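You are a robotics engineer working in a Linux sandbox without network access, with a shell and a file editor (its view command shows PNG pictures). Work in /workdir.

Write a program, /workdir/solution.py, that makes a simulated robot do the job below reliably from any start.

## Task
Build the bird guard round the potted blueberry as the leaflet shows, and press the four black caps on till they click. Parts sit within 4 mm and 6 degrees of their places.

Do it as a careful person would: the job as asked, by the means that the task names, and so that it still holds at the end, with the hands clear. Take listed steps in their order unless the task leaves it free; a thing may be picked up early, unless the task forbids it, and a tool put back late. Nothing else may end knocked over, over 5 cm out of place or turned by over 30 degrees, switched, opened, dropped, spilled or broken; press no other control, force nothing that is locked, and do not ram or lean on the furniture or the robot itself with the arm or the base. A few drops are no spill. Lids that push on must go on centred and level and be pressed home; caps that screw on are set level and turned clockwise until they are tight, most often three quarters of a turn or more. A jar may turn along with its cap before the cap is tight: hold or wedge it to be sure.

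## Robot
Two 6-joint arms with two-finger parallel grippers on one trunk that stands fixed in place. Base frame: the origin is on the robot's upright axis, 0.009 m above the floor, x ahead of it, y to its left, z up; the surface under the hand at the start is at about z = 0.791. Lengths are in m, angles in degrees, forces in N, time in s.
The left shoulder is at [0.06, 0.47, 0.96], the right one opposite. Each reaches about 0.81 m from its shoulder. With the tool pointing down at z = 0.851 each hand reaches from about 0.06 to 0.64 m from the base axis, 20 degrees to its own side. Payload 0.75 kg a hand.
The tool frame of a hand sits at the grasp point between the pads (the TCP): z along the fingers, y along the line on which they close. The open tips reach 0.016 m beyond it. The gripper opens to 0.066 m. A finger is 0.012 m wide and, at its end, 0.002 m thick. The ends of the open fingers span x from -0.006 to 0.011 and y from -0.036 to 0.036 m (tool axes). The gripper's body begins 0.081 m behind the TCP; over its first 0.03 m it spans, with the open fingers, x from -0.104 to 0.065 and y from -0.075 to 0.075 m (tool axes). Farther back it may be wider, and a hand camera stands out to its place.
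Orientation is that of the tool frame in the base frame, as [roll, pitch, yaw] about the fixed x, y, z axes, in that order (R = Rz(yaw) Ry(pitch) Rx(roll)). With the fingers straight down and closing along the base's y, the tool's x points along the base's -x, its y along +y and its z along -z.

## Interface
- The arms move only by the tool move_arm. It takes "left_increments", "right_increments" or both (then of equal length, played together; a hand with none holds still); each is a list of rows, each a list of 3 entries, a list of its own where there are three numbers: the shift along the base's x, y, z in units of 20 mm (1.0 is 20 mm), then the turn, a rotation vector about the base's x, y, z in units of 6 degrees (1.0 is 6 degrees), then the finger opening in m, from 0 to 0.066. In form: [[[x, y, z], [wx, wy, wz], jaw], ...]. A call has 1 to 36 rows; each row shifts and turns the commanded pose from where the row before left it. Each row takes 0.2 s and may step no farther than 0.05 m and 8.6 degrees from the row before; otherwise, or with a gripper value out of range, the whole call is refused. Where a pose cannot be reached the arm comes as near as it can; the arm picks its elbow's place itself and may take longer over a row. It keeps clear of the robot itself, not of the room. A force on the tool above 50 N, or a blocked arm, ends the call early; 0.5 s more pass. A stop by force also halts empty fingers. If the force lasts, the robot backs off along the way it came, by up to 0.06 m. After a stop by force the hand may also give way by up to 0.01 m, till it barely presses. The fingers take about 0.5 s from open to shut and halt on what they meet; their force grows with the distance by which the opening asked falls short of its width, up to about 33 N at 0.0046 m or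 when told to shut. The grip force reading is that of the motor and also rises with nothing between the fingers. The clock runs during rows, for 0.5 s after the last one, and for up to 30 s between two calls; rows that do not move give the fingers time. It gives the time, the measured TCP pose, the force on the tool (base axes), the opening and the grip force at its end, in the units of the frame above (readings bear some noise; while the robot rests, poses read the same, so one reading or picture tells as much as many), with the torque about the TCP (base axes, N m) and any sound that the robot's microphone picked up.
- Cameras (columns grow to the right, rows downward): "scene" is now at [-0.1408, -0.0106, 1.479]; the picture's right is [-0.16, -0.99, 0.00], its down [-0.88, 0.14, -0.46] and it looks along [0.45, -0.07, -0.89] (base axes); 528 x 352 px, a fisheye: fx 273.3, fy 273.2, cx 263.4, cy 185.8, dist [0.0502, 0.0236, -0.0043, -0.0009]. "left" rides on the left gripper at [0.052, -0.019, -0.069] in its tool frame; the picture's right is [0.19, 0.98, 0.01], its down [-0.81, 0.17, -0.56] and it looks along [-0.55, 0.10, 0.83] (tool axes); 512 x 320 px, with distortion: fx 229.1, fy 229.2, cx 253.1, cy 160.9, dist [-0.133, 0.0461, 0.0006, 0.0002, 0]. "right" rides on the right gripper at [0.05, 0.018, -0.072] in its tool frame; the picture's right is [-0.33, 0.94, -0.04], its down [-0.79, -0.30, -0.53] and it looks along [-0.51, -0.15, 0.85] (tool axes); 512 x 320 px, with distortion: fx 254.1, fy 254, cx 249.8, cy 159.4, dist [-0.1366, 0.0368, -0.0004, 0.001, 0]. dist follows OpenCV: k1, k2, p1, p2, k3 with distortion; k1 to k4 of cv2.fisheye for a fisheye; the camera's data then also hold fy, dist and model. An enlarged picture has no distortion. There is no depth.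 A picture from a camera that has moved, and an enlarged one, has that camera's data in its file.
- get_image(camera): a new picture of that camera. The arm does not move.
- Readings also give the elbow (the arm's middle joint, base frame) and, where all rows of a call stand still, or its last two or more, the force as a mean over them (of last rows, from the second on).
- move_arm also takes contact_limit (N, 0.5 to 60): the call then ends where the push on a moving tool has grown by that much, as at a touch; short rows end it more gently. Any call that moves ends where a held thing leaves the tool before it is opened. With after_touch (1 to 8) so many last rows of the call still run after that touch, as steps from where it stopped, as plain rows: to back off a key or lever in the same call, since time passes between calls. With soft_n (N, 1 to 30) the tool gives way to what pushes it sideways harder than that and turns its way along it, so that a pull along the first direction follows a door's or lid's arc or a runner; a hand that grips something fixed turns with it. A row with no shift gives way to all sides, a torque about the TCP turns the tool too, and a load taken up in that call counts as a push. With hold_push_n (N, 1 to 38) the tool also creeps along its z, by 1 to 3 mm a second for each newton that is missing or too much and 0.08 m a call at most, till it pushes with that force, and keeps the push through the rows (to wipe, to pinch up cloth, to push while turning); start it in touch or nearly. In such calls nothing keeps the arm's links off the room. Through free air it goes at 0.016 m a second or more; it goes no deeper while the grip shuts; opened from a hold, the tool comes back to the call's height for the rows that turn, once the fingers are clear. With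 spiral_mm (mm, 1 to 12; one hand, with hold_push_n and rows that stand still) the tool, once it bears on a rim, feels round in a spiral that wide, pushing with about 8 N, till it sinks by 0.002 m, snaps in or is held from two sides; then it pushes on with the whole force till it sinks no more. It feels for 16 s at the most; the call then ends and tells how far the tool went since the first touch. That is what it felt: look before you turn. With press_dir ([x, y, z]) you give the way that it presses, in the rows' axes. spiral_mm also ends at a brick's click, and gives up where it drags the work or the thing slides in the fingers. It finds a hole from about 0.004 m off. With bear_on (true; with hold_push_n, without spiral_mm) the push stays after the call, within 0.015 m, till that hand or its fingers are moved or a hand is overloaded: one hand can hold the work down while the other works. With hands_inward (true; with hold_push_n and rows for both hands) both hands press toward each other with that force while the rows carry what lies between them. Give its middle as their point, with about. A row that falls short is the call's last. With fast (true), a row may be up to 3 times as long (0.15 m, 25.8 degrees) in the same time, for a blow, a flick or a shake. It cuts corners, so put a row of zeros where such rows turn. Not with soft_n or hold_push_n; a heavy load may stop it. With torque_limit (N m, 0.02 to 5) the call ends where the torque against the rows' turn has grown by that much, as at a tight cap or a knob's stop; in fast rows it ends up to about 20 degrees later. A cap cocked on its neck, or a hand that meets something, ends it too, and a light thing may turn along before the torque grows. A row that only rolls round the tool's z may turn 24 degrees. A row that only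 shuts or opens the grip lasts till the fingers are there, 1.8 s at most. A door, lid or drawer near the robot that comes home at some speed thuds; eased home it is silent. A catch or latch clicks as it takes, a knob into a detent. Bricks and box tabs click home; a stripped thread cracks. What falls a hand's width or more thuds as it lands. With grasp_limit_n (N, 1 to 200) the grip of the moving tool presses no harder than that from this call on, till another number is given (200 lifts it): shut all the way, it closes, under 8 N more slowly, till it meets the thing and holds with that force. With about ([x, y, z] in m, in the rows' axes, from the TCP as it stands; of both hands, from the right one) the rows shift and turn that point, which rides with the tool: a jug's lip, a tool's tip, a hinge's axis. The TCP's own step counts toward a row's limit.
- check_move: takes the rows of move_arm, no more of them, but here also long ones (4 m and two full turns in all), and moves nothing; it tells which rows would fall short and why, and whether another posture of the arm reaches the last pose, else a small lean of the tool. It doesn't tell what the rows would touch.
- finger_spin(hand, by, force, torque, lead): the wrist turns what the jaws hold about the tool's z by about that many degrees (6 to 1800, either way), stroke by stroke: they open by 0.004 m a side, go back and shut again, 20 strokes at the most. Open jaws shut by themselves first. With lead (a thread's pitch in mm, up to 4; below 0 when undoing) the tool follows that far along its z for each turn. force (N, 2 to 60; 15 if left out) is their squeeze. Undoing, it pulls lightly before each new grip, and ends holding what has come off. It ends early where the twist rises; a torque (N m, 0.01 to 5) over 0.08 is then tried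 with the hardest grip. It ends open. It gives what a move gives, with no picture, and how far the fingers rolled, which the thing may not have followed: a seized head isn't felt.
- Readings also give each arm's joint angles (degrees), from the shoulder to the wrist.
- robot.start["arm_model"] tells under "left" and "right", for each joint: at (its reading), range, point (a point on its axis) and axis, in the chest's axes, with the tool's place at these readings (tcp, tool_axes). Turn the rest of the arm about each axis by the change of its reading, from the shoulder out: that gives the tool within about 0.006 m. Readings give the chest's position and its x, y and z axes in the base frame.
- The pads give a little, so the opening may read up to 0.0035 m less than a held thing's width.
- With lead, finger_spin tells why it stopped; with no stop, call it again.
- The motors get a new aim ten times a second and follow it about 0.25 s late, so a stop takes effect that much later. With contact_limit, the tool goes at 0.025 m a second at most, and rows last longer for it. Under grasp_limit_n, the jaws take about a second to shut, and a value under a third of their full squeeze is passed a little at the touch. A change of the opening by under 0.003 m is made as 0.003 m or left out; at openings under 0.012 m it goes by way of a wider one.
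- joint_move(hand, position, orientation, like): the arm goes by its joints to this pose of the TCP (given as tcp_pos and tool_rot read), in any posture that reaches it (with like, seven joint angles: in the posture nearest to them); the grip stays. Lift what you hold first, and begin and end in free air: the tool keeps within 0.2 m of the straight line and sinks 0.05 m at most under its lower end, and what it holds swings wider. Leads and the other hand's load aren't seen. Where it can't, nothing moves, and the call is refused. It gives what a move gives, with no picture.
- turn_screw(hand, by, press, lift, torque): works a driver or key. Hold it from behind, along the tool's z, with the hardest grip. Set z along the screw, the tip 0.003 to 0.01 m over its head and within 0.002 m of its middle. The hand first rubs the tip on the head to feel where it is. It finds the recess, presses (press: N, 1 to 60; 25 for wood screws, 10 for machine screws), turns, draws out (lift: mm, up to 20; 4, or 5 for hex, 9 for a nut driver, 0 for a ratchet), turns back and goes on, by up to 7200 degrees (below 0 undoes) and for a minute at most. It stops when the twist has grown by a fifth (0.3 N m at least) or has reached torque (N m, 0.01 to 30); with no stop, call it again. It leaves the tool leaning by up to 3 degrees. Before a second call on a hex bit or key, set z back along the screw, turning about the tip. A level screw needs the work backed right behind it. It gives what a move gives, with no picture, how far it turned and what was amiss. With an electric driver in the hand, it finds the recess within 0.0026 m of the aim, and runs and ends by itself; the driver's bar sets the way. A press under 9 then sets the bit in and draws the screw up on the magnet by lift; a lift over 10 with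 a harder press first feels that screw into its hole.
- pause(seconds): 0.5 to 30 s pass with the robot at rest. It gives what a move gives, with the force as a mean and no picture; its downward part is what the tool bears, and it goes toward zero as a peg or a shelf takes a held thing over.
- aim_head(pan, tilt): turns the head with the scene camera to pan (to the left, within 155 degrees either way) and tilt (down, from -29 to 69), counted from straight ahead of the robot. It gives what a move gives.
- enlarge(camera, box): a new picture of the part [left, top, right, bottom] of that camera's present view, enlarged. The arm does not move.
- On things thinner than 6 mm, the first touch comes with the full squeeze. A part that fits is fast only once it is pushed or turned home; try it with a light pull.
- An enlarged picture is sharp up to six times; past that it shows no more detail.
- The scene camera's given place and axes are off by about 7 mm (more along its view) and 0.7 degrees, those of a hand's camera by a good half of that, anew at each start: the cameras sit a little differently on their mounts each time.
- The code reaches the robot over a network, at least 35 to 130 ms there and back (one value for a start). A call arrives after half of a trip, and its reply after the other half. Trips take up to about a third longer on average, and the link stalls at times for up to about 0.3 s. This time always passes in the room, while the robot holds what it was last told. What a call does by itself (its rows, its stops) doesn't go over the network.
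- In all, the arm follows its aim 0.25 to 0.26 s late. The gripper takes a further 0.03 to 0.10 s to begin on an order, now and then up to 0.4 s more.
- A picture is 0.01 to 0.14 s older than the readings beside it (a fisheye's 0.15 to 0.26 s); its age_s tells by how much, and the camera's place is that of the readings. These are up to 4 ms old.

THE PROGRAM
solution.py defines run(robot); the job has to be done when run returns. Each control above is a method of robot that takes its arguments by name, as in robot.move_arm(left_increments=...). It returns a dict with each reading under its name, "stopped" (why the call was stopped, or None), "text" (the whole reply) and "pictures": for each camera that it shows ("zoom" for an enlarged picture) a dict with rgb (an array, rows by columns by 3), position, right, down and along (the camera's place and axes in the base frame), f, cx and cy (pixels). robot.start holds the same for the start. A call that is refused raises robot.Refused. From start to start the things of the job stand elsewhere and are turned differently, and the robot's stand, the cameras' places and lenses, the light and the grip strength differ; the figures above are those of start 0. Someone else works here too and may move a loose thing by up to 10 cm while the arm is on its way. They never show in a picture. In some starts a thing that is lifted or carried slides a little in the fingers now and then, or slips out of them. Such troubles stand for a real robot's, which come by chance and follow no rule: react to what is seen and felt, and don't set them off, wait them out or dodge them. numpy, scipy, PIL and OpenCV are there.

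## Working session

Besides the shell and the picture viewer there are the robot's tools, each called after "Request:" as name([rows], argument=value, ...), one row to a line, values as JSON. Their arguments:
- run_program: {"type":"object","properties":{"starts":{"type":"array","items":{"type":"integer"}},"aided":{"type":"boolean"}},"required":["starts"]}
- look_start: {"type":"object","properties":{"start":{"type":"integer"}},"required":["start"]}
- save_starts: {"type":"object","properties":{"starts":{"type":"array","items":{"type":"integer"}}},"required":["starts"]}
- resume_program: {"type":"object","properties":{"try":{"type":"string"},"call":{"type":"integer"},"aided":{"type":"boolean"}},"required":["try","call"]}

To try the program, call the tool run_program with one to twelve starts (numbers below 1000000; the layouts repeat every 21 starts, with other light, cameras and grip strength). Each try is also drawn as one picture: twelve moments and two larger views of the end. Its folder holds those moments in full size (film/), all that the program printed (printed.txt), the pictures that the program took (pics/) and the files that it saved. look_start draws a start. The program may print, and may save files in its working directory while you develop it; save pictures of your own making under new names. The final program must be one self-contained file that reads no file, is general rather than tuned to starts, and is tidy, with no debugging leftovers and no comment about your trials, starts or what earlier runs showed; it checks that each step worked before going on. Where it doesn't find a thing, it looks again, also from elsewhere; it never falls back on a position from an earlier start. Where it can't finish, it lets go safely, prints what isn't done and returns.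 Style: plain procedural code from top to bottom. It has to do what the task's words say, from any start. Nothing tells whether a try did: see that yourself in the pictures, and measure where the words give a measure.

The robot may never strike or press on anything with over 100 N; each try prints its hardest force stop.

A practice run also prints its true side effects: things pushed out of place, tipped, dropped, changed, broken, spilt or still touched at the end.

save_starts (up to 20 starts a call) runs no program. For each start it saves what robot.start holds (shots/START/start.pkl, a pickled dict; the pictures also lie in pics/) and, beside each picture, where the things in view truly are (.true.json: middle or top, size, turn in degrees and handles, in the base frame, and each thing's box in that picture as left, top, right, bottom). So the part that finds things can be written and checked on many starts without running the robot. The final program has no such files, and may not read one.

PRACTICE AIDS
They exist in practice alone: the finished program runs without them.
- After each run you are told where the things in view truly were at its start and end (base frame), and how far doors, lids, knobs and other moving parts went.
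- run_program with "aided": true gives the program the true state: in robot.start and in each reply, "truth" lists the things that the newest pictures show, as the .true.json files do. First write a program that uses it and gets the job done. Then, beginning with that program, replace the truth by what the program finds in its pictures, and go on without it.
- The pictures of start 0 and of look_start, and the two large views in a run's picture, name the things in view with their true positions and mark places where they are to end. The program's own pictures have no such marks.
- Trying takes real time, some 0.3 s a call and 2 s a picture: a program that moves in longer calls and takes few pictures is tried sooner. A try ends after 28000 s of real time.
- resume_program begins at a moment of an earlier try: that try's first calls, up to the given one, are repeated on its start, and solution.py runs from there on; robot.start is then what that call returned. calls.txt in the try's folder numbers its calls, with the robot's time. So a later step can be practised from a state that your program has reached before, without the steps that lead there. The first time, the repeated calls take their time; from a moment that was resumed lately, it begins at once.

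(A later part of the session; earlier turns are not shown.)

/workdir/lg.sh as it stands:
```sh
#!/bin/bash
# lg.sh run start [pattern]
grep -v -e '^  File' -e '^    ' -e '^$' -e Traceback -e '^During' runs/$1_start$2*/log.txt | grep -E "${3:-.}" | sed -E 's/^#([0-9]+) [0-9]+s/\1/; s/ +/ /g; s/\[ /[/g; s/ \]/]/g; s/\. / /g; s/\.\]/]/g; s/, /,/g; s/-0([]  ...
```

```bash
cd /workdir && cat src/e_survey.py
```

```text
# ---------------------------------------------------------------- finding the parts

COLOUR = {'base': 'green', 'panel': 'green', 'roof': 'green', 'saucer': 'red', 'scarer': 'red',
          'plant': 'black', 'cap': 'black', 'post': 'grey'}
COUNT = {'post': 4, 'panel': 4, 'cap': 4}
SURE = {'base': 0.5, 'saucer': 0.55, 'plant': 0.5, 'post': 0.45, 'panel': 0.45, 'roof': 0.45, 'cap': 0.5, 'scarer': 0.4}
FOLD = {'base': 90, 'post': 90, 'roof': 90, 'panel': 180}  # the turn after which a part looks the same


def colour_mask(view, colour):
    """From 0 to 1, how well each pixel has that colour, with the bench taken as white."""
    image = cv2.blur(view['image'], (3, 3))
    r, g, b = cv2.split(np.log(image / state['white']))
    light, hue = (r + g + b) / 3, np.maximum(abs(r - g), abs(b - g))
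    fits = {'green': lambda: (g - r - 0.04) / 0.1,
            'red': lambda: (r - g - 0.16) / 0.1,
            'grey': lambda: np.minimum((0.14 - hue) / 0.06, (-0.4 - light) / 0.3),
            'black': lambda: np.minimum((0.2 - hue) / 0.08, (-0.8 - light) / 0.3)}
    return np.clip(fits[colour](), 0, 1)


def silhouette(view, group):
    mask = np.zeros(view['image'].shape[:2], np.uint8)
    for thing in group:
        for corners in shapes[thing['kind']]['corners']:
            pixels = np.clip(project(view, apply(thing['pose'], corners)), -9999, 9999)
            cv2.fillConvexPoly(mask, cv2.convexHull(np.int32(pixels.round())), 1)
    return mask


def coloured_field(view, kind, known):
    """The edge field near pixels of that kind's colour, less what the known things account for."""
    mask = colour_mask(view, COLOUR[kind]) * (1 - cv2.dilate(silhouette(view, known), np.ones((3, 3))))
    mask = cv2.dilate(cv2.erode(mask, np.ones((3, 3))), np.ones((11, 11)))
    return edge_field(view, 3) * mask[..., None]


def darkness(view, pose):
    """The share of a cap's silhouette that is dark, less that share of the band round it."""
    inside = silhouette(view, [{'kind': 'cap', 'pose': pose}])
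    band = cv2.dilate(inside, np.ones((13, 13))) - inside
    if inside.sum() < 50 or not band.any():
        return 0
    inner, outer = (np.log(view['image'][mask > 0].mean(1)) for mask in (inside, band))
    light = np.percentile(outer, 80)
    limit = light - max(0.4, 0.6 * (light - np.median(inner)))
    return np.mean(inner < limit) - np.mean(outer < limit)


def best_standing(views, kind, guesses, hiding):
    """The best match for a part that stands or lies free; a cap must also fill its outline."""
    found = [best_match(views, kind, [guess], standing_leeway(kind), hiding) for guess in guesses]
    if kind == 'cap':
        found = [(pose, 0.6 * score + 0.4 * np.mean([darkness(view, pose) for view in views])) for pose, score in found]
    return max([(None, 0), *found], key=lambda result: result[1])


def sweep(view, field, kind, stances, spots, count):
    """The likeliest poses of a thing that stands in one of the stances, moved to one of the spots."""
    found, scores = [], []
    for stance in stances:
        typical = shift(*spots[:, :3, 3].mean(0)) @ stance
        edges = chance.permutation(outline(view, kind, typical))
        poses = spots @ stance
        for samples, keep in ((28, len(spots) // 15 + 20), (250, 20)):
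            score = agreement(view, field, edges[:samples], typical, poses) / (len(edges[:samples]) + 40)
            best = np.argsort(-score)[:keep]
            poses, score = poses[best], score[best]
        found.append(poses)
        scores.append(score)
    poses = np.concatenate(found)[np.argsort(-np.concatenate(scores))]
    distinct = []
    while len(poses) and len(distinct) < count:
        distinct.append(poses[0])
        poses = poses[(np.linalg.norm(poses[:, :3, 3] - poses[0, :3, 3], axis=1) > 0.007)
                      | (np.abs(poses[:, :3, :3] - poses[0, :3, :3]).max((1, 2)) > 0.35)]
    return distinct


def mm(length):
    """A length of the kit, from its drawing."""
    return np.multiply(length, state['scale'])


def guard():
    """The base and what has been built on it."""
    return [t for t in things if t.get('fitted')]


def loose(kind):
    return [t for t in things if t['kind'] == kind and not t.get('fitted')]


def holder(part):
    return next((hand for hand, arm in arms.items() if arm['held'] is part), None)


def floor_height(points):
    """The height of the board or bench under each point."""
    board = state['board']['pose']
    on_board = (np.abs(apply(inv(board), points)[..., :2]) < mm([150, 333])).all(-1)
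    return board[Z, 3] - mm(BOARD_THICK) * ~on_board


def bench_spots(step):
    """Places all over the board and the bench round it."""
    x, y = grid(np.arange(-0.21, 0.28, step), np.arange(-0.45, 0.5, step))
    points = apply(state['board']['pose'], np.c_[x, y, 0 * x])
    return shift(points[:, X], points[:, Y], floor_height(points))


def stances(kind, tilts=(84,)):
    """The ways in which a part can stand or lie; a cap may also lean on something."""
    if kind == 'cap':
        tilt, yaw = grid(tilts, np.arange(0, 360, 15))
        lying = turn(Z, yaw) @ shift(z=mm(11.7 + np.abs(tilt - 84) / 7)) @ turn(Y, tilt) @ shift(z=-mm(16))
        return np.concatenate([lying, [np.eye(4)]])
    return turn(Z, np.arange(0, FOLD.get(kind, 1), 15 if kind == 'post' else 4))


def find_base(view):
    state['white'] = np.float32(np.percentile(view['image'][300:800:4, ::4], 80, axis=(0, 1)))
    spots = shift(*grid(0.5 + span(0.2, 0.005), span(0.3, 0.005), [state['board height']]))
    guesses = sweep(view, coloured_field(view, 'base', []), 'base', turn(Z, span(44, 4)), spots, 3)
    return best_match([view], 'base', guesses, leeway(8, 8, 0.3, 2), [])


def find_board(view):
    """Find the base and the board, and level the scene camera by the board."""
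    pose, score = find_base(view)
    base = {'kind': 'base', 'pose': pose, 'fitted': True}
    spots = shift(*pose[:3, 3]) @ shift(*grid(span(0.13, 0.004), span(0.13, 0.004)))
    guesses = sweep(view, edge_field(view, 3), 'board', turn(Z, span(16, 1)), spots, 4)
    pose, board_score = best_match([view], 'board', guesses, leeway(3, 2, 0.4, 0.5), [base])
    if score < 0.55 or board_score < 0.3:
        raise Setback('the base was not found on its board')
    state['board'] = {'kind': 'board', 'pose': pose}
    things[:] = [base, state['board']]
    correct_head(view, upright(pose) @ inv(pose))
    base['pose'] = upright(base['pose'])
    fit([view], [([base], leeway(3, 3, 0, 1))], [])


def correct_head(view, move):
    """Move the scene camera, and along with it all that it has seen."""
    state['head error'], view['eye'] = move @ state['head error'], move @ view['eye']
    move_group(things, move @ things[0]['pose'])
    state['room'] = [{'kind': 'stand', 'pose': np.eye(4)}, {'kind': 'bench', 'pose': state['board']['pose']}]


def dark_spots(view):
    """The places on the bench at which something small and black shows."""
    mask, spots = colour_mask(view, 'black'), bench_spots(0.003)
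    blobs = cv2.GaussianBlur(mask, (0, 0), 7) - cv2.GaussianBlur(mask, (0, 0), 22)
    pixels = np.clip(project(view, spots[:, :3, 3] + [0, 0, mm(13)]), 0, np.array(mask.shape[::-1]) - 1).astype(int)
    return spots[np.argsort(-blobs[pixels[:, Y], pixels[:, X]])[:1500]]


def has_room(kind, pose):
    """Whether a part could be there, next to the known things."""
    return gap(body({'kind': kind, 'pose': pose}), barrier(without(things, state['board']))) > -0.004 and all(
        np.linalg.norm(apply(pose, shapes[kind]['middle']) - middle_of(t)) > 0.018 for t in things if t['kind'] == kind)


def find_parts(view, kind):
    """Find the loose parts of a kind: in the board's holders, or anywhere on the bench."""
    for _ in range(COUNT.get(kind, 1) - sum(t['kind'] == kind for t in things)):
        found = [(None, 0)]
        for x, y in HOLDERS.get(kind, []):
            guess = state['board']['pose'] @ shift(mm(x), mm(y))
            freedom = np.diag([0.001, 0.004, 0.0005, 0, 0.02, 0.01]) if kind == 'panel' else leeway(1, 0.3, 0.3, 2)
            if has_room(kind, guess):
                pose, score = best_match([view], kind, [guess], freedom, blockers())
                found.append((pose, score + 0.1))
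        if max(score for _, score in found) < 0.72:
            field = coloured_field(view, kind, without(things, state['board']))
            spots = dark_spots(view) if kind == 'cap' else bench_spots(0.004)
            guesses = sweep(view, field, kind, stances(kind, (62, 84)), spots, 12 if kind == 'cap' else 5)
            found.append(best_standing([view], kind, [g for g in guesses if has_room(kind, g)], blockers()))
        pose, score = max(found, key=lambda result: result[1])
        if score < SURE[kind] + 0.05:
            return
        things.append({'kind': kind, 'pose': pose, 'score': score})


def survey(view):
    """Find all the loose parts afresh."""
    things[:] = [t for t in things if t.get('fitted') or t is state['board'] or holder(t)]
    for kind in ('saucer', 'plant', 'roof', 'post', 'panel', 'scarer', 'cap'):
        find_parts(view, kind)


def standing_leeway(kind):
    return leeway(2.5, *{'cap': (1, 5, 8), 'post': (0.5, 0.3, 6), 'panel': (0.5, 1.5, 2)}.get(kind, (0.7, 0.3, 2)))


# ---------------------------------------------------------------- calibration

def sight_base(hand):
    """The base's pose in the frame of the hand's camera, or None."""
    base = things[0]
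    view = snap(hand, body(base), 0.035)
    if view is None:
        return None
    eye = view['eye']
    ray = turn(X, 15)
    about_ray = eye @ ray @ turn(Z, span(9, 3)) @ inv(eye @ ray)
    a, b, c = grid(span(8, 0.4), span(8, 0.4), span(0.016, 0.016))
    guesses = sweep(view, edge_field(view, 3), 'base', about_ray @ base['pose'],
                    eye @ turn(X, a) @ turn(Y, b) @ shift(z=c) @ inv(eye), 2)
    view['camera'] = 'scene'  # holds the camera still in the fit
    seen = {'kind': 'base', 'pose': best_match([view], 'base', guesses, leeway(4, 4, 1.5, 1.5), arm_things(hand))[0]}
    fit([view], [([seen], leeway(20, 20, 5, 5))], arm_things(hand))
    return inv(eye) @ seen['pose'] if rate([view], 'base', seen['pose'][None], 1, arm_things(hand))[0] > 0.45 else None


def tour(hand, count):
    """Sight the base from postures that differ as much as they can."""
    target = middle_of(things[0])
    bearing = heading(target - shoulder(hand))
    choice = viewpoints(hand, target, bearing + span(75, 25), (15, 28, 40, 52, 62), (0.27, 0.31, 0.39, 0.47),
                        span(120, 40))
    obstacles = barrier(surroundings() + arm_things(OTHER[hand]))
    choice = np.array([q for q in choice if gap(cloud(arm_things(hand, q, OPEN)), obstacles) > 0.02])
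    scaled = np.c_[choice * [2, 3, 2, 1, 1.5, 0.6], 900 * np.linalg.norm(forward(hand, choice)[:, :3, 3] - target, axis=1)]
    chosen = [chance.integers(len(choice))]
    while len(chosen) < count:
        chosen.append(np.linalg.norm(scaled[:, None] - scaled[chosen], axis=2).min(1).argmax())
    sightings = []
    while chosen:
        nearest = min(chosen, key=lambda i: stride(hand, arms[hand]['q'], choice[i]))
        chosen.remove(nearest)
        travel(hand, choice[nearest], OPEN)
        seen = sight_base(hand)
        if seen is not None:
            sightings.append((hand, arms[hand]['read'], seen))
    rest(hand)
    return sightings


def solve_calibration(sightings):
    """Set the joint offsets, flex and mounts that explain the sightings; give the base's pose and scale."""
    per_arm = np.r_[1, 1, 1, 3, 3, 4, 0, 0.08, 0.1, 0.5, 0.5, 0, [0.003] * 3, [0.005] * 6, 0.008, 0.008, 0]
    spread = np.r_[per_arm, per_arm, 0.03, 0.03, 0.03, 0.03, 0.04]

    def adopt(x):
        x = x * spread
        for (hand, arm), own in zip(arms.items(), (x[:24], x[24:48])):
            arm.update(offsets=own[:6], flex=own[6:12], mount=nudge(arm['given mount'], own[12:18]),
                       shoulder=nudge(shift(*shoulder(hand)), own[18:]))
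        return nudge(things[0]['pose'], [*x[48:51], 0, 0, x[51]]), 1 + x[52]

    def misses(x):
        base, growth = adopt(x)
        rows = []
        for hand, q, seen in sightings:
            eye = forward(hand, q + reading_error(hand, q)) @ arms[hand]['mount']
            rows.append(between(base, eye @ shift(*(growth - 1) * seen[:3, 3]) @ seen) / np.repeat([0.0005, 0.003], 3))
        return np.r_[np.ravel(rows), x]

    solution = least_squares(misses, least_squares(misses, np.zeros(len(spread))).x, loss='soft_l1', f_scale=2)
    if np.median(np.abs(solution.fun)) > 2:
        raise Setback('the views of the base do not agree')
    return adopt(solution.x)


def calibrate():
    """Gauge both arms, all cameras and the kit's size on the base."""
    find_board(overview())
    shapes['kit'] = shape(0.001, [block((-230, 300), (-450, 450), (0, 155)), block((-230, 300), (200, 450), (0, 205))],
                          step=300)
    state['room'].append({'kind': 'kit', 'pose': state['board']['pose']})
    sightings = []
    for hand in SIDE:
        own = tour(hand, 11)
        if len(own) < 8:
            own += tour(hand, 7)
        if len(own) < 6:
            raise Setback(f'the {hand} camera does not make out the base')
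        sightings += own
    pose, growth = solve_calibration(sightings)
    take_readings(state['reply'])
    draw_robot()
    draw_kit(state['scale'] * growth)
    state['board height'] = pose[Z, 3]
    view = overview()
    find_board(view)
    correct_head(view, pose @ inv(things[0]['pose']))
    state['board']['pose'][Z, 3] = pose[Z, 3]
    fit([view], [([state['board']], leeway(2, 0, 0, 0.3))], things)
    return view
```

```bash
cd /workdir && cat src/f_plan.py
```

```text
# ---------------------------------------------------------------- choosing grips

# In mm: the jaws' opening round a part, its width between them, and how far it sinks into its seat.
OPENING = {'base': 52, 'saucer': 13, 'plant': 68, 'post': 40, 'panel': 17, 'roof': 38, 'cap': 37, 'scarer': 62}
WIDTH = {'base': 35.5, 'saucer': 2, 'plant': 53.8, 'post': 22.2, 'panel': 3.8, 'roof': 20.4, 'cap': 25.5, 'scarer': 47}
DEPTH = {'base': 0, 'saucer': 26, 'plant': 23, 'post': 26, 'panel': 163, 'roof': 21, 'cap': 16, 'scarer': 27}
DETOUR = 1.5  # the cost of a hand-over or of putting a part down on the way
HOPELESS = 8


def pointing(tilt, bearing=0):
    """The tool, tilted from straight down toward that bearing."""
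    return turn(Z, bearing) @ turn(Y, 180 - np.asarray(tilt))


def grips(kind):
    """Tool poses in the part's frame, each with a cost."""
    if kind == 'base':
        tilt, side = grid((0, 15, 30, 45), (-1, 1))
        return shift(0, side * mm(72), mm(30)) @ pointing(tilt), tilt / 200
    if kind == 'saucer':
        tilt, side = grid((0, 12, 24, 35, 45), (-1, 1))
        return shift(0, side * mm(32), mm(13.5)) @ turn(X, -15 * side) @ pointing(tilt) @ shift(-0.003, 0, -0.01), \
            (tilt / 50) ** 2
    if kind == 'plant':
        tilt = np.arange(44, 70, 4)
        return shift(z=mm(53)) @ pointing(tilt), 0 * tilt
    if kind == 'post':
        tilt, height = grid((25, 35, 45, 55, 65, 75), (75, 100, 125, 155))
        return shift(z=mm(height)) @ pointing(tilt), height / 400
    if kind == 'panel':
        tilt, offset = grid(np.arange(15, 90, 10), (-36, -18, 0, 18, 36, 56))
        return shift(0, -mm(offset), mm(PANEL_TOP - 5)) @ pointing(tilt, 90) @ shift(-0.002, 0, -0.005), \
            (offset / 90) ** 2
    if kind == 'roof':
        tilt, bearing = grid((10, 20, 30, 38, 45, 50), np.arange(0, 90, 15))
        return shift(z=mm(21)) @ pointing(tilt, bearing) @ shift(-0.003, 0, -0.005), (tilt / 80) ** 2
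    if kind == 'scarer':
        tilt = np.arange(20, 75, 8)
        return shift(z=mm(66)) @ pointing(tilt) @ shift(-0.003, 0, -0.002), 0 * tilt
    tilt = np.arange(15, 170, 10)
    across = shift(z=mm(21)) @ pointing(tilt)
    lengthwise = shift(z=mm(16)) @ turn(X, [90, -90])
    return np.concatenate([across, lengthwise]) @ shift(-0.004, 0, -0.01), np.r_[((tilt - 40) / 110) ** 2, 1.5, 1.5]


def twins(kind, pose):
    """The poses that a part's symmetry makes the same."""
    if kind not in FOLD and lean(pose) > 20:
        pose = pose @ turn(Z, heading(pose[Z]))
    return pose @ turn(Z, np.arange(0, 360, FOLD.get(kind, 10)))


def drawn_back(kind, tool):
    """Where the open hand is clear of the part."""
    return shift(z=0.03) @ tool @ shift(z=-0.02) if kind == 'panel' else tool @ shift(z=-0.05)


def effort(hand, kind, tools, lift):
    """The strain of reaching these tool poses, and of lifting from them."""
    q = np.array([inverse(hand, T) for T in
                  (drawn_back(kind, tools), tools, shift(z=lift / 2) @ tools, shift(z=lift) @ tools)])
    return strain(q).max(0) + (np.abs(np.diff(q, axis=0)).max((0, -1)) / 40) ** 4


def clearance(moving, points, obstacles):
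    return min(gap(cloud(moving), obstacles, 0.02), gap(points, barrier(moving), 0.02))


def crowding(hand, kind, pose, grip, lift, points, obstacles):
    """The cost of how near the hand comes to things as it takes a part from this pose, or leaves it there."""
    tool, part = pose @ grip, [{'kind': kind, 'pose': pose}]
    back, up = drawn_back(kind, tool), min(lift, 0.04)
    wide, shut = min(mm(OPENING[kind]), OPEN), mm(WIDTH[kind])
    fingers, palm = 0.02, 0.004 + clearance(gripper_things(hand, tool, shut)[2:], cloud(part), barrier(part))
    for T, opening in ((tool, shut), (tool, wide), (nudge(tool, between(tool, back) / 2), wide), (back, wide),
                       (shift(z=up / 2) @ tool, shut), (shift(z=up) @ tool, shut)):
        moving = gripper_things(hand, T, opening)
        fingers = min(fingers, clearance(moving[:2], points, obstacles))
        palm = min(palm, clearance(moving[2:], points, obstacles))
        if fingers < 0.0005 or palm < 0.004:
            return np.inf
    return max(0, 1 - fingers / 0.007) ** 2 + 2 * max(0, 1 - palm / 0.016) ** 2


def cheapest(hand, part, choice, stops, limit=HOPELESS + 4):
    """The best grip of a choice for a trip. A stop offers poses for the part, their lifts and their costs.

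    Gives the cost, the grip's number and a pose for each stop."""
    kind, (grip, costs) = part['kind'], choice
    tables = []
    for poses, lifts, extra in stops:
        tools = poses @ grip[:, None]
        tables.append(np.full(tools.shape[:2], np.inf))
        sound = (tools[..., Z, Z] < 0.1) & (np.abs(tools[..., Z, Y]) < 0.4)
        tables[-1][sound] = effort(hand, kind, tools[sound], np.broadcast_to(lifts, sound.shape)[sound])
        if holder(part) == hand:
            tables[-1] += np.abs(inverse(hand, tools) - arms[hand]['q']).max(-1) / 500
        tables[-1] += extra
    points, obstacles, checked = cloud(without(things, part)), barrier(surroundings(part)), set()
    while True:
        totals = costs + sum(table.min(1) for table in tables)
        g = totals.argmin()
        if totals[g] > limit or len(checked) > 600:
            return np.inf, g, None
        picks = [(k, g, table[g].argmin()) for k, table in enumerate(tables)]
        if checked.issuperset(picks):
            return totals[g], g, [stops[k][0][s] for k, _, s in picks]
        k, _, s = min(set(picks) - checked)
        checked.add((k, g, s))
        poses, lifts, _ = stops[k]
        tables[k][g, s] += crowding(hand, kind, poses[s], grip[g], np.broadcast_to(lifts, len(poses))[s],
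                                    points, obstacles)


def seat_stop(kind, seat):
    """A panel may be let go a little above its seat, where the posts leave the hand no room."""
    poses = twins(kind, seat)
    number, early = grid(range(len(poses)), (0, 0.01, 0.02, 0.03, 0.04) if kind == 'panel' else [0])
    return shift(z=early) @ poses[number], mm(DEPTH[kind]) + 0.012 - early, early / 0.03


def seat_effort(kind, seat):
    """For each hand, and each grip, the strain of bringing the part to its seat."""
    grip, costs = grips(kind)
    tools = twins(kind, seat) @ grip[:, None]
    return {hand: costs + effort(hand, kind, tools, mm(DEPTH[kind]) + 0.012).min(1) for hand in SIDE}


def hand_over_plans(hand, part, seat, choice, fetch):
    """Ways to pass the part in the air to the other hand, which takes it from the opposite side."""
    kind, taker = part['kind'], OTHER[hand]
    second, second_costs = grips(kind)
    x, y, z, yaw = grid((0.22, 0.28, 0.34), span(0.08, 0.08), (0.1, 0.16), np.arange(0, 360, 90))
    meetings = shift(x, y, z + state['board height']) @ turn(Z, yaw)
    opening = mm(OPENING[kind])
    givers = [gripper_things(hand, grip, opening) for grip in choice[0]]
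    for _ in range(5):
        onward, g, _ = cheapest(taker, part, (second, second_costs), [seat_stop(kind, seat)], HOPELESS / 2)
        if onward == np.inf:
            onward, g, _ = cheapest(taker, part, (second, second_costs), [(meetings, 0, HOPELESS / 2)])
        second_costs[g] = np.inf
        grip = turn(Z, 180) @ second[g]
        other = gripper_things(taker, grip, opening)
        room = np.array([clearance(giver, cloud(other), barrier(other)) for giver in givers])
        costs = choice[1] + np.where(room < 0.005, np.inf, (1 - room / 0.02) ** 2)
        cost, g, poses = cheapest(hand, part, (choice[0], costs),
                                  fetch + [(meetings, 0, effort(taker, kind, meetings @ grip, 0))])
        yield {'cost': cost + onward + DETOUR, 'way': 'hand over', 'hand': hand, 'grip': choice[0][g], 'poses': poses,
               'next grip': grip}


def free_spots(part):
    """Places on the board before the base where there is room to put the part down."""
    x, y = grid((-115, -85), span(240, 60))
    spots = apply(state['board']['pose'], mm(np.c_[x, y, 0 * x]))
    obstacles = barrier(without(things, part, state['board']))
    room = np.array([gap(spot[None] + [0, 0, 0.01], obstacles, 0.1) for spot in spots])
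    return spots[room > min(0.05, 0.9 * room.max())]


def put_down_plan(hand, part, seat, choice, fetch):
    """A way to put the part down so that it can be taken up with a better grip, or by the other hand."""
    kind, grip = part['kind'], grips(part['kind'])[0]
    poses = np.array([twins(kind, shift(*spot) @ stance) for spot in free_spots(part) for stance in stances(kind)[::2]])
    onward = np.full(len(poses), np.inf)
    for taker, seating in seat_effort(kind, seat).items():
        tools = poses[:, :, None] @ grip
        sound = (tools[..., Z, Z] < -0.55) & (np.abs(tools[..., Z, Y]) < (0.05 if kind == 'cap' else 0.4))
        costs = np.full(sound.shape, np.inf)
        costs[sound] = strain(inverse(taker, tools[sound]))
        onward = np.minimum(onward, (costs + np.minimum(seating, HOPELESS / 2)).min((1, 2)))
    stop = poses.reshape(-1, 4, 4), 0.03, np.repeat(onward, poses.shape[1])
    cost, g, poses = cheapest(hand, part, choice, fetch + [stop])
    return {'cost': cost + DETOUR, 'way': 'put down', 'hand': hand, 'grip': choice[0][g], 'poses': poses}


def plan(parts, seat):
    """The best next trip for one of these parts toward the seat."""
    plans, trips = [], []
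    for part in parts:
        kind, hand = part['kind'], holder(part)
        if hand:
            trips.append((hand, part, seat, (arms[hand]['grip'][None], np.zeros(1)), []))
        else:
            trips += [(hand, part, seat, grips(kind), [(twins(kind, part['pose']), 0.035, 0)]) for hand in SIDE]
    trips = [trip for trip in trips if not trip[4] or cheapest(*trip[:2], *trip[3:])[0] < np.inf]
    for hand, part, _, choice, fetch in trips:
        cost, g, poses = cheapest(hand, part, choice, fetch + [seat_stop(part['kind'], seat)])
        plans.append({'cost': cost, 'way': 'seat', 'hand': hand, 'grip': choice[0][g], 'poses': poses, 'part': part})
    if plans and min(p['cost'] for p in plans) > DETOUR + 0.7:
        for trip in trips:
            detours = hand_over_plans(*trip) if trip[1]['kind'] in ('post', 'panel') else [put_down_plan(*trip)]
            plans += [dict(p, part=trip[1]) for p in detours]
    if not plans or min(p['cost'] for p in plans) == np.inf:
        raise Setback(f"no hand can take the {parts[0]['kind']} to its place")
    return min(plans, key=lambda p: p['cost'])


def seats():
    """Each part's pose on the base in the leaflet's order, the far ones first."""
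    corners = [(PITCH, PITCH), (PITCH, -PITCH), (-PITCH, -PITCH), (-PITCH, PITCH)]
    roof = BASE_FLOOR + POST_SHOULDER
    order = [('saucer', 0, 0, BASE_FLOOR, 0), ('plant', 0, 0, BASE_FLOOR + SAUCER_FLOOR, 0)]
    order += [('post', x, y, BASE_FLOOR, 0) for x, y in corners]
    order += [('panel', PITCH, 0, BASE_TOP, yaw) for yaw in (0, -90, 90, 180)]
    order += [('roof', 0, 0, roof, 0)] + [('cap', x, y, roof + ROOF_PLATE, 0) for x, y in corners]
    order += [('scarer', 0, 0, roof + ROOF_PLATE, 0)]
    return [(kind, turn(Z, yaw) @ shift(*mm([x, y, z]))) for kind, x, y, z, yaw in order]


def best_stand():
    """The pose near its present one in which the arms best reach all round the base."""
    base = things[0]
    obstacles = barrier(without(things, base, state['board']))
    x, y, yaw = grid(span(0.03, 0.015)[:3], span(0.03, 0.015), span(24, 8))
    best = np.inf, base['pose']
    for pose, distance, angle in zip(shift(x, y) @ base['pose'] @ turn(Z, yaw), np.hypot(x, y), np.abs(yaw)):
        moved = distance + angle > 0
        if distance < 0.035 and (not moved or gap(body({'kind': 'base', 'pose': pose}), obstacles) > 0.012):
            cost = 0.4 * moved + 5 * distance + angle / 100
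            for kind, seat in seats():
                if kind in ('panel', 'roof', 'cap', 'saucer') and cost < best[0]:
                    cost += min(HOPELESS, *(costs.min() for costs in seat_effort(kind, pose @ seat).values()))
            best = min(best, (cost, pose), key=lambda pair: pair[0])
    return best[1]
```

```bash
cd /workdir && cat src/g_skills.py src/h_main.py dev.py
```

```text
# ---------------------------------------------------------------- measuring on the way

def likest(kind, pose, wanted):
    """Of the poses that the part's symmetry makes the same, the one nearest to that wanted."""
    M = inv(pose) @ wanted
    angle, fold = heading([M[X, X] + M[Y, Y], M[Y, X] - M[X, Y]]), FOLD.get(kind, 0.01)
    return pose @ turn(Z, fold * round(angle / fold))


def slippage(hand):
    """Typical steps of a part between the fingers."""
    return np.diag([0.003, 0.001, 0.003, 0.02, 0.07, 0.02]) @ np.kron(np.eye(2), tool_pose(hand)[:3, :3].T)


def hold(hand, part):
    arms[hand].update(held=part, grip=inv(part['pose']) @ tool_pose(hand))


def match(part, views):
    """Bring a part's pose up to date, whether it stands or is held."""
    kind, hand, guesses = part['kind'], holder(part), [part['pose']]
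    if hand:
        pose, score = best_match(views, kind, guesses, slippage(hand), blockers(part), tool_pose(hand)[:3, 3])
    else:
        if kind == 'cap' and lean(part['pose']) > 20:
            middle = middle_of(part)
            guesses = shift(*middle) @ turn(Z, [0, 90, 180, 270]) @ shift(*-middle) @ part['pose']
        pose, score = best_standing(views, kind, guesses, blockers(part))
    if not views or score < SURE[kind] - 0.05:
        raise Setback(f'the {kind} is not seen where it should be')
    part['pose'] = likest(kind, pose, part['pose'])
    if hand:
        hold(hand, part)


def bearer(kind, seat):
    """The part of the guard on which a part sits."""
    under = [t for t in guard() if t['kind'] == {'cap': 'post', 'scarer': 'roof'}.get(kind, 'base')]
    return min(under, key=lambda t: np.linalg.norm((t['pose'] - things[0]['pose'] @ seat)[:2, 3]))


def place(kind, seat):
    """Where a seat is now."""
    pose, under = things[0]['pose'] @ seat, bearer(kind, seat)
    if under is not things[0]:
        pose[:2, 3] = apply(under['pose'], [0, 0, pose[Z, 3] - under['pose'][Z, 3]])[:2]
    return pose


def measure(part, seat):
    """Measure a part and the guard in the same pictures; give the step from the part to its seat."""
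    kind, hand, under = part['kind'], holder(part), bearer(part['kind'], seat)
    mouth = apply(place(kind, seat), mm(block((-25, 25), (-25, 25), (DEPTH[kind] - 35, DEPTH[kind]))))
    views = look(np.vstack([body(part), mouth]))
    match(part, views)
    own = [part], slippage(hand) if hand else leeway(1, 1, 1, 1)
    fit(views, [(guard(), leeway(2, 0.1, 0, 0.5)), own], blockers(), (6, 4, 3, 2))
    if under is not things[0]:
        fit(views, [([under], leeway(0.7, 0, 0, 0)), own], blockers())
    if hand:
        hold(hand, part)
    return between(part['pose'], likest(kind, place(kind, seat), part['pose']))


def watch(hand, part):
    """Put the idle hand's camera where it sees the part's lower end, from another side than the head does."""
    target, standing = part['pose'][:3, 3], without(things, part) + arm_things(OTHER[hand])
    obstacles = barrier(surroundings() + arm_things(OTHER[hand]))
    marks = apply(part['pose'], shapes[part['kind']]['edges'][::3, :3])
    weights = np.exp((target[Z] - marks[:, Z]) / 0.08)
    head_ray = unit(target - camera_pose('scene')[:3, 3])

    def merit(q):
        eye = forward(hand, q) @ arms[hand]['mount']
        seen = ~hidden(eye[:3, 3], marks, standing + arm_things(hand, q, OPEN))
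        framed = len(lens_pixels(hand, eye, marks)) / len(marks) * len(lens_pixels(hand, eye, [target - [0, 0, 0.04]]))
        ray = target - eye[:3, 3]
        return framed * weights[seen].sum() / weights.sum() * np.linalg.norm(np.cross(unit(ray), head_ray)) \
            - np.linalg.norm(ray) - 0.15 * (q is not arms[hand]['q'])

    aim = (target + middle_of(part)) / 2
    choice = viewpoints(hand, aim, heading(target - shoulder(hand)) + span(60, 15), (40, 52, 64, 76), (0.24, 0.3, 0.38))
    for q in sorted([arms[hand]['q'], *choice], key=merit, reverse=True):
        if gap(cloud(arm_things(hand, q, OPEN)), obstacles, 0.05) > 0.035:
            if q is not arms[hand]['q']:
                travel(hand, q, OPEN)
            return


# ---------------------------------------------------------------- handling

SQUEEZE = {'plant': 8, 'scarer': 5}  # in N; all else takes the hardest grip


def gripped(hand):
    width = mm(WIDTH[arms[hand]['held']['kind']])
    return 0.4 * width < arms[hand]['width'] < 1.3 * width + 0.003


def take(hand, part, grip):
    """Close on a part, unless a second look shows that it lies otherwise."""
    kind, planned = part['kind'], part['pose']
    travel(hand, inverse(hand, drawn_back(kind, planned @ grip)), min(mm(OPENING[kind]), OPEN))
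    match(part, look(body(part), margin=0.025))
    change = between(planned, part['pose'])
    if not holder(part) and (np.linalg.norm(change[:3]) > 0.008 or np.linalg.norm(change[3:]) > 0.2):
        return False
    tool = part['pose'] @ grip
    glide(hand, nudge(tool, 0.7 * between(tool, drawn_back(kind, tool))))
    glide(hand, tool)
    settle(hand, tool, 0.001)
    set_jaw(hand, 0, grasp_limit_n=SQUEEZE.get(kind, 200))
    hold(hand, part)
    if not gripped(hand):
        let_go(hand)
        raise Setback(f'the {hand} hand missed the {kind}')
    return True


def let_go(hand):
    kind = arms[hand]['held']['kind']
    arms[hand]['held'] = None
    set_jaw(hand, mm(OPENING[kind]))
    glide(hand, drawn_back(kind, tool_pose(hand)))


def lift(hand, height):
    feel(hand, shift(z=height) @ forward(hand, arms[hand]['aim']), step=0.005)


def move_base():
    """Slide the base a little, so that the arms reach all round it."""
    base, goal = things[0], best_stand()
    if np.allclose(goal, base['pose']):
        return
    grip, costs = grips('base')
    grip, costs = (twins('base', np.eye(4))[:, None] @ grip).reshape(-1, 4, 4), np.tile(costs, 4)
    stops = [(base['pose'][None], 0, 0), (goal[None], 0, 0)]
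    cost, g, hand = min((*cheapest(hand, base, (grip, costs), stops)[:2], hand) for hand in SIDE)
    if cost < np.inf and take(hand, base, grip[g]):
        feel(hand, shift(z=0.001) @ goal @ arms[hand]['grip'], step=0.005)
        let_go(hand)
        match(base, look(body(base), margin=0.03))
        base['pose'] = upright(base['pose'])
        base['pose'][Z, 3] = state['board height']


def hand_over(hand, meeting, grip):
    travel(hand, inverse(hand, meeting @ arms[hand]['grip']))
    take(OTHER[hand], arms[hand]['held'], grip)
    let_go(hand)


def put_down(hand, pose):
    arm = arms[hand]
    travel(hand, inverse(hand, shift(z=0.02) @ pose @ arm['grip']))
    match(arm['held'], look(body(arm['held'])))
    glide(hand, shift(z=0.001) @ pose @ arm['grip'], step=0.004)
    let_go(hand)


def line_up(hand, seat, offset):
    """Bring the held part to this offset from its seat, as the cameras see them."""
    arm, part = arms[hand], arms[hand]['held']
    for _ in range(3):
        measure(part, seat)
        goal = place(part['kind'], seat) @ offset
        miss = between(part['pose'], goal)
        near = np.linalg.norm(miss[:2]) + 0.06 * np.linalg.norm(miss[3:]) < 0.005
        tool = shift(z=0 if near else 0.005) @ goal @ arm['grip']
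        glide(hand, tool, step=0.005)
        settle(hand, tool, 0.0007, inv(arm['grip'])[:3, 3])
        if near:
            return


def way_in(hand, kind, seat):
    """The offsets from its seat through which a part is led in.

    A post dips one corner of its foot into the socket, slides to the socket's corner, and stands up there."""
    if kind != 'post':
        above, inside = {'saucer': (12, 0.5), 'plant': (19, 0.5), 'panel': (167, 129)}.get(
            kind, (DEPTH[kind] + 4, DEPTH[kind] - 9))
        return shift(z=mm([above, inside]))
    toward = np.sign(apply(inv(place(kind, seat)), shoulder(hand))[:2])
    corner = shift(*toward * mm(POST_HALF))
    return [shift(*mm([*-toward * inset, DEPTH[kind] + height])) @ corner @ turn(Y, tilt * toward[X])
            @ turn(X, -tilt * toward[Y]) @ inv(corner)
            for inset, height, tilt in ((2, 4, 4), (2, -3, 4), (-1.5, -4, 4), (-1, -7, 0), (0, -13, 0))]


def bear_down(hand, point):
    """Push straight down at this point, harder and harder, till something clicks. Say whether it did."""
    arm, clicks = arms[hand], state['clicks']
    joints, axes = joint_axes(hand, arm['q'])
    slack, per_newton = arm['command'], -GIVE * np.cross(axes, point - joints)[:, Z]
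    for force in range(8, 50, 8):
        send(hand, [slack + f * per_newton for f in (force - 5, force - 2, force)])
        if state['clicks'] > clicks:
            break
    send(hand, np.linspace(arm['command'], resting_command(hand), 4)[1:])
    return state['clicks'] > clicks


def seat_part(hand, seat, release):
    """Carry the held part over its seat, put it in, let go at the pose of release, and check that it sits."""
    arm, part = arms[hand], arms[hand]['held']
    kind, release = part['kind'], inv(things[0]['pose']) @ release
    early = release[Z, 3] - seat[Z, 3]
    seat = shift(z=-early) @ release
    way = way_in(hand, kind, seat)
    travel(hand, inverse(hand, shift(z=0.008) @ place(kind, seat) @ way[0] @ arm['grip']))
    watch(OTHER[hand], part)
    for _ in range(4):
        line_up(hand, seat, way[0])
        feel(hand, *[place(kind, seat) @ offset @ arm['grip'] for offset in way[1:]], step=0.002)
        miss = measure(part, seat)
        if np.linalg.norm(miss[:2]) < 0.007 and -miss[Z] < way[-1][Z, 3] + 0.005:
            break
        lift(hand, way[0][Z, 3] - way[-1][Z, 3] + 0.008)
    else:
        raise Setback(f'the {kind} does not go into its place')
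    lift(hand, miss[Z] + early + 0.0005 + tool_pose(hand)[Z, 3] - forward(hand, arm['aim'])[Z, 3])
    if kind == 'cap':
        bear_down(hand, part['pose'][:3, 3])
    let_go(hand)
    part['pose'] = likest(kind, place(kind, seat), part['pose'])
    miss = measure(part, seat)
    if np.linalg.norm(miss[:3]) > 0.0035 or np.linalg.norm(miss[3:]) > np.radians(5):
        raise Setback(f'the {kind} does not sit in its place')
    if kind == 'post':
        part['pose'] = place(kind, seat)
    part['fitted'] = True
# ---------------------------------------------------------------- the job

def wake(robot):
    """Take the first readings, raise both arms out of the view and turn the head to the bench."""
    start = robot.start
    state.update({'robot': robot, 'lens': dict(start['pictures']), 'head error': np.eye(4), 'clicks': 0,
                  'board height': 0.81})
    for hand in SIDE:
        mount = inv(read_pose(start, hand)) @ given_pose(start['pictures'][hand])
        arms[hand] = {'shoulder': shift(*shoulder(hand)), 'offsets': np.zeros(6), 'flex': np.zeros(6),
                      'given mount': mount, 'mount': mount, 'jaw': OPEN, 'held': None}
    take_readings(start)
    draw_robot()
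    draw_kit(0.00102)
    for hand, arm in arms.items():
        arm['command'] = resting_command(hand)
        drawn_in = np.r_[arm['q'][0], REST[1:5], arm['q'][5]]
        drive(hand, np.vstack([np.linspace(a, b, int(stride(hand, a, b) / 0.03) + 2)[1:]
                               for a, b in ((arm['q'], drawn_in), (drawn_in, REST))]))
    take_readings(robot.aim_head(pan=0, tilt=45))
    take_readings(robot.pause(seconds=0.5))
    state['lens']['scene'] = robot.get_image(camera='scene')['pictures']['scene']


def advance(kind, seat):
    """Take a part of this kind one step nearer to the seat; say whether it sits there now."""
    parts = [part for part in loose(kind) if holder(part)] or loose(kind)
    if not parts:
        raise Setback(f'no loose {kind} is in sight')
    trip = plan(parts, things[0]['pose'] @ seat)
    hand, part = trip['hand'], trip['part']
    if not holder(part):
        part['pose'] = trip['poses'][0]
        if take(hand, part, trip['grip']):
            lift(hand, 0.035)
            match(part, look(body(part), margin=0.025))
    elif trip['way'] == 'hand over':
        hand_over(hand, trip['poses'][-1], trip['next grip'])
    elif trip['way'] == 'put down':
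        put_down(hand, trip['poses'][-1])
    else:
        seat_part(hand, seat, trip['poses'][-1])
    return part.get('fitted')


def take_stock():
    """After a setback, draw both arms back and see afresh where everything is."""
    for hand, arm in arms.items():
        if arm['held'] and not gripped(hand):
            things[:] = without(things, arm['held'])
            arm['held'] = None
        if not arm['held']:
            rest(hand)
    view, base = overview(), things[0]
    if rate([view], 'base', base['pose'][None], 2, blockers(base))[0] < 0.4:
        pose = upright(likest('base', find_base(view)[0], base['pose']))
        pose[Z, 3] = state['board height']
        move_group(guard(), pose)
        fit([view], [(guard(), leeway(4, 0, 0, 1))], blockers(), (6, 4, 3, 2))
    survey(view)


def install(kind, seat):
    """Bring a part of this kind to the seat, by way of the other hand or the board where that is needed."""
    for _ in range(16):
        try:
            if advance(kind, seat):
                return
        except Setback as trouble:
            print(f'Setback: {trouble}.')
            take_stock()
    raise Setback(f'the {kind} does not get to its place')


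def run(robot):
    wake(robot)
    survey(calibrate())
    move_base()
    for kind, seat in seats():
        install(kind, seat)
# ================================================================ DEV ONLY
import pickle as _pk, time as _tm, traceback as _tb, os as _os
np.set_printoptions(precision=1, suppress=True, linewidth=200)
_D = {'n': 0, 't': 0, 'truth': [], 'pic': 0, 'calls': [], 'w0': _tm.time()}
_NAME = {'base':'guard base','post':'grooved post','panel':'mesh panel','roof':'mesh roof','saucer':'little saucer','plant':'potted blueberry','scarer':'bird scarer','cap':'post cap'}
def log(*a):
    with open('log.txt', 'a') as f: print('#%d %.0fs' % (_D['n'], _D['t']), *a, file=f)
def md(d): return np.r_[d[:3] * 1000, np.degrees(d[3:])]
class _Robot:
    def __init__(s, r): s.r = r; s.start = r.start; s.Refused = r.Refused
    def __getattr__(s, name):
        def call(**k):
            rep = getattr(s.r, name)(**k); _D['n'] += 1; _D['t'] = rep.get('t', _D['t'])
            if rep.get('truth') and rep.get('pictures'):
                if _D.get('last') not in ('enlarge', 'get_image'): _D['truth'] = []
                _D['truth'] += rep['truth']
            _D['last'] = name
            if name == 'move_arm':
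                _D['calls'].append((_D['n'], {h: arms[h].get('command') for h in arms}, {a: b for a, b in rep.items() if a not in ('pictures', 'truth')}))
                odd = [l for l in rep['text'].replace('. ', '\n').split('\n') if any(w in l.lower() for w in ('sound', 'click', 'thud', 'reach', 'micro', 'heard'))]
                if rep['stopped'] or odd: log('!!', rep['stopped'], odd)
            return rep
        return call
def _overlay(v, ths, blk):
    im = (255 * (np.clip(v['image'][..., ::-1] - 20, 0, 255) / 255.) ** .75).astype(np.uint8).copy()
    for t in ths:
        p, n, i = draw_edges(v, t['pose'], outline(v, t['kind'], t['pose'], without(blk, t))); p, n = p[i], n[i]
        if not len(p): continue
        o, w = nearest_edges(v, p, n, 2)
        for a, oo, ww in zip(p, o, w): cv2.circle(im, tuple(np.round(a * 8).astype(int).tolist()), 7, (0, 255, 255) if ww > 0 and abs(oo) < 1 else (0, 0, 255), -1, cv2.LINE_AA, 3)
    return im
def _save(tag, views, ths, blk):
    if not views: return
    _os.makedirs('o', exist_ok=True)
    ims = [_overlay(v, ths, blk) for v in views]; H = max(i.shape[0] for i in ims)
    cv2.imwrite('o/%04d_%s.jpg' % (_D['n'], tag), np.hstack([np.pad(i, ((0, H - i.shape[0]), (0, 4), (0, 0))) for i in ims]), [1, 90])
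def _world(): return ({k: v for k, v in state.items() if k not in ('robot', 'lens')}, arms, things)
def _dump(tag, views, part):
    _os.makedirs('o', exist_ok=True)
    vs = [dict({k: v[k] for k in ('camera', 'f', 'centre', 'eye')}, image=cv2.imencode('.jpg', np.clip(v['image'] - 19.5, 0, 255).astype(np.uint8), [1, 97])[1]) for v in views]
    _pk.dump((_world(), vs, part, _D['truth']), open('o/%04d_%s.pkl' % (_D['n'], tag), 'wb'))
def _err(part):
    c = [u for u in _D['truth'] if u['name'] == _NAME[part['kind']] and 'centre' in u]
    if not c: return ''
    u = min(c, key=lambda u: np.linalg.norm(middle_of(part) - u['centre']))
    return 'err %s lean %.1f/%s' % (1000 * (middle_of(part) - u['centre']), lean(part['pose']), u.get('tilt'))
def ckpt(tag, *args):
    _os.makedirs('ck', exist_ok=True)
    _pk.dump((_world(), {c: dict(l, rgb=np.zeros(l['rgb'].shape[:2] + (0,))) for c, l in state['lens'].items()}, _D.get('step'), args), open('ck/%d.pkl' % _D['n'], 'wb')); log('CKPT', tag, 'wall %.0f cpu %.0f' % (_tm.time() - _D['w0'], _tm.process_time()))
def _wrap(name):
    def deco(g):
        f = globals()[name]; globals()[name] = lambda *a, **k: g(f, *a, **k)
    return deco
@_wrap('best_match')
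def _(f, *a, **k):
    r = f(*a, **k); _D['score'] = r[1]; return r
@_wrap('match')
def _(f, part, views, *a):
    P = part['pose']; _D['views'] = views; _dump(part['kind'], views, part)
    try: return f(part, views, *a)
    finally:
        log('match', part['kind'], ''.join(v['camera'][0] for v in views), '%.2f' % _D['score'], md(between(P, part['pose'])), '' if _D.get('meas') else _err(part))
        _save(part['kind'], views, [part], blockers())
@_wrap('measure')
def _(f, part, seat):
    B = things[0]['pose']; _D['meas'] = 1
    try: r = f(part, seat)
    finally: _D['meas'] = 0
    log('  to seat', md(r), 'base', md(between(B, things[0]['pose']))[[0, 1, 2, 5]], _err(part)); _save(part['kind'], _D['views'], guard() + [part], blockers()); return r
@_wrap('plan')
def _(f, *a):
    p = f(*a); log('plan', p['hand'], p['way'], '%.1f' % p['cost'], 'grip', p['grip'][:3, 3] * 1000, 't%.0f' % (180 - lean(p['grip'])), [inverse(p['hand'], P @ p['grip']).round().astype(int).tolist() for P in p['poses']]); return p
@_wrap('take')
def _(f, hand, part, grip):
    r = f(hand, part, grip); log('took', hand, part['kind'], r, 'width %.1f' % (arms[hand]['width'] * 1000), state['reply'][hand + '_gripper_force'], md(between(grip, arms[hand]['grip'])) if r else ''); return r
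@_wrap('seat_part')
def _(f, *a):
    ckpt('seat_part', *a); return f(*a)
@_wrap('survey')
def _(f, view):
    r = f(view); log('survey', *['%s%d' % (t['kind'][:2], 100 * t.get('score', 0)) for t in things if t['kind'] != 'board' and not t.get('fitted')]); _save('survey', [view], things, things); _dump('survey', [view], None); return r
@_wrap('solve_calibration')
def _(f, s):
    r = f(s); _pk.dump((s, _world()), open('cal.pkl', 'wb'))
    res = np.array([md(between(r[0], forward(h, q + reading_error(h, q)) @ arms[h]['mount'] @ shift(*(r[1] - 1) * T[:3, 3]) @ T)) for h, q, T in s])
    log('calibration n', len(s), 'k %.4f' % (r[1] * state['scale'] * 1000), 'rms*10', res.std(0) * 10, r[0][:3, 3] * 1000, *[arms[h]['offsets'] for h in SIDE]); return r
@_wrap('advance')
def _(f, *a):
    try: return f(*a)
    except Setback as e:
        log('SETBACK', e, [fr.name for fr in _tb.extract_tb(e.__traceback__) if fr.name not in ('_', '<lambda>')][1:]); _D['bad'] = _D.get('bad', 0) + 1
        if _D['bad'] > _D.get('patience', 3): raise RuntimeError('too many')
        raise
@_wrap('bear_down')
def _(f, hand, point):
    ckpt('bear_down', hand, point); _D['press'] = tool_pose(hand), hand
    try: return f(hand, point)
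    finally: _D['press'] = None
@_wrap('send')
def _(f, hand, *a, **k):
    try: return f(hand, *a, **k)
    finally:
        if _D.get('press'): log('  press', md(between(_D['press'][0], tool_pose(hand))), state['reply'][hand + '_wrist_force'], state['clicks'])
def restore(robot, path):
    (s, a, t), lens, _D['step'], args = _pk.load(open(path, 'rb'))
    state.update(s, robot=robot, lens=lens); arms.update(a); things[:] = t; draw_robot(); draw_kit(state['scale']); _D['n'] = int(path.split('/')[-1][:-4])
    return args
def steps(first=0, last=99):
    for i, (kind, seat) in enumerate(seats()):
        if first <= i <= last:
            _D['step'] = i; ckpt('step %d %s' % (i, kind)); install(kind, seat)
    _D['step'] = last + 1; ckpt('end')
_run = run
def run(robot):
    try: experiment(_Robot(robot))
    except Exception as e:
        log(_tb.format_exc()); print('FAILED', repr(e))
    _pk.dump(_D['calls'], open('calls.pkl', 'wb'))
```

```bash
cd /workdir && W=220 ./lg.sh 017 0 | tail -45
```

```text
464 SETBACK the left arm was stopped (stopped in row 3 (left hand): the force on the tool passed its limit at 50 N (the readings are from after the stop); the commanded pose is now the measured one) ['seat_part','bear_do
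471 survey ca65 ca75 ca73 ca66
471 plan left seat 0.0 grip [-9.2 -0.3 24.1] t86 [[22,45,66,94,68,-112]]
471 CKPT seat_part wall 1100 cpu 68
476 match cap slr 0.59 [-0.4 0.4 0 0.8 0.1 0] 
476 to seat [-0.2 1.6 -40.9 1 1.3 0] base [-0.2 0.2 0 -0.2] err [1.6 1.8 1] lean 1.6/2
486 match cap slr 0.58 [0.1 0.6 -0.2 1.5 0 0] 
486 to seat [-0.2 1.4 -27.4 0.1 0.8 0] base [0.6 0 0 0.2] err [2.2 1.2 1.5] lean 0.8/2
490 match cap slr 0.61 [-0.1 -0.3 0.1 -0.5 0 0] 
490 to seat [3.7 2.4 -28 -1.8 1.3 0] base [0.9 0.3 0 0.2] err [1.7 1.4 1.1] lean 2.2/3
499 match cap slr 0.60 [0.1 0.3 0 0.6 0 0] 
499 to seat [-0.3 0.3 -27.9 -0.2 0 0] base [0.3 0.1 0 0.1] err [1.3 1 0.9] lean 0.2/2
509 match cap slr 0.57 [0.1 0.2 -0.2 0.7 0 0] 
509 to seat [1 2.1 -27.6 -0.2 0.9 0] base [0.1 0.3 0 0.1] err [1.7 1.7 1.7] lean 0.9/2
513 match cap slr 0.62 [0.1 -0.5 0 -1.3 -0.1 0] 
513 to seat [3.8 2.2 -28.1 -0.6 2 0] base [-0.6 0.4 0 0.2] err [0.8 1.3 1.1] lean 2.0/3
522 match cap slr 0.58 [0.2 0.2 -0.3 -0.2 -0.1 0] 
522 to seat [-0.4 -1.4 -27.9 0.7 0 0] base [0.9 0.2 0 0.1] err [1.3 1.3 1.9] lean 0.7/1
532 match cap slr 0.59 [0.3 0.4 -0.2 1.2 0 0] 
532 to seat [-0.4 2.7 -27.1 -0.6 0.7 0] base [0.1 -0.5 0 0.3] err [1.8 1.5 1.1] lean 0.9/2
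536 match cap slr 0.59 [-0.1 -1.5 0.5 -1.7 -0.1 0] 
536 to seat [1.3 -1 -28 -0.1 1 0] base [0 0.2 0 -0.2] err [1.3 0.3 2] lean 1.0/2
542 !! stopped in row 1 (left hand): the force on the tool passed its limit at 50 N (the readings are from after the stop); the commanded pose is now the measured one []
542 SETBACK the left arm was stopped (stopped in row 1 (left hand): the force on the tool passed its limit at 50 N (the readings are from after the stop); the commanded pose is now the measured one) ['seat_part','line_up
549 survey ca65 ca76 ca73 ca65
549 plan left seat 0.1 grip [-9.8 0.1 22.2] t87 [[22,45,68,96,68,-113]]
549 CKPT seat_part wall 1302 cpu 76
554 match cap slr 0.58 [-0.1 1 -0.1 0.6 0 0] 
554 to seat [0.6 -1.5 -39 -0.5 1.6 0] base [-0.1 0.4 0 -0.2] err [1.1 1.9 1.1] lean 1.7/2
564 match cap slr 0.57 [0.1 0.2 0 0.5 0.1 0] 
564 to seat [-0.2 1.3 -28 0 0.5 0] base [0 0.3 0 0.1] err [1 1.2 2] lean 0.5/2
568 match cap slr 0.60 [0.2 -0.5 -0.2 -0.9 -0.1 0] 
568 to seat [1.1 2 -28.2 -1.4 1.3 0] base [-1 -0.5 0 0.2] err [1.2 1 1.2] lean 1.9/2
578 match cap slr 0.59 [0 1 -0.1 0.8 0 0] 
578 to seat [-0.1 1.4 -27.9 -0.4 0.6 0] base [0.4 0.7 0 -0.2] err [1.4 1.6 1.9] lean 0.7/2
582 match cap slr 0.60 [0.3 -0.9 -0.1 -0.9 -0.1 0] 
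582 to seat [1.3 1.5 -28.2 -1 1.3 0] base [-0.5 -0.1 0 0.5] err [1.5 0.9 1.2] lean 1.6/2
592 match cap slr 0.61 [-0.1 0.6 -0.4 1.1 0.2 0] 
592 to seat [0.1 1.3 -27.9 0.3 0.5 0] base [0.5 0.6 0 0.4] err [1.8 1.5 1.9] lean 0.6/2
596 match cap slr 0.58 [0.1 -0.8 -0.1 -1 -0.1 0] 
596 to seat [1.3 1.2 -28.3 0 1.1 0] base [-0.1 0.5 0 0.2] err [1.9 1.1 1.3] lean 1.1/2
603 !! stopped in row 7 (left hand): the force on the tool passed its limit at 50 N (the readings are from after the stop); the commanded pose is now the measured one []
603 SETBACK the left arm was stopped (stopped in row 7 (left hand): the force on the tool passed its limit at 50 N (the readings are from after the stop); the commanded pose is now the measured one) ['seat_part','feel','
<run_path>.Setback: the left arm was stopped (stopped in row 7 (left hand): the force on the tool passed its limit at 50 N (the readings are from after the stop); the commanded pose is now the measured one)
RuntimeError: too many
```

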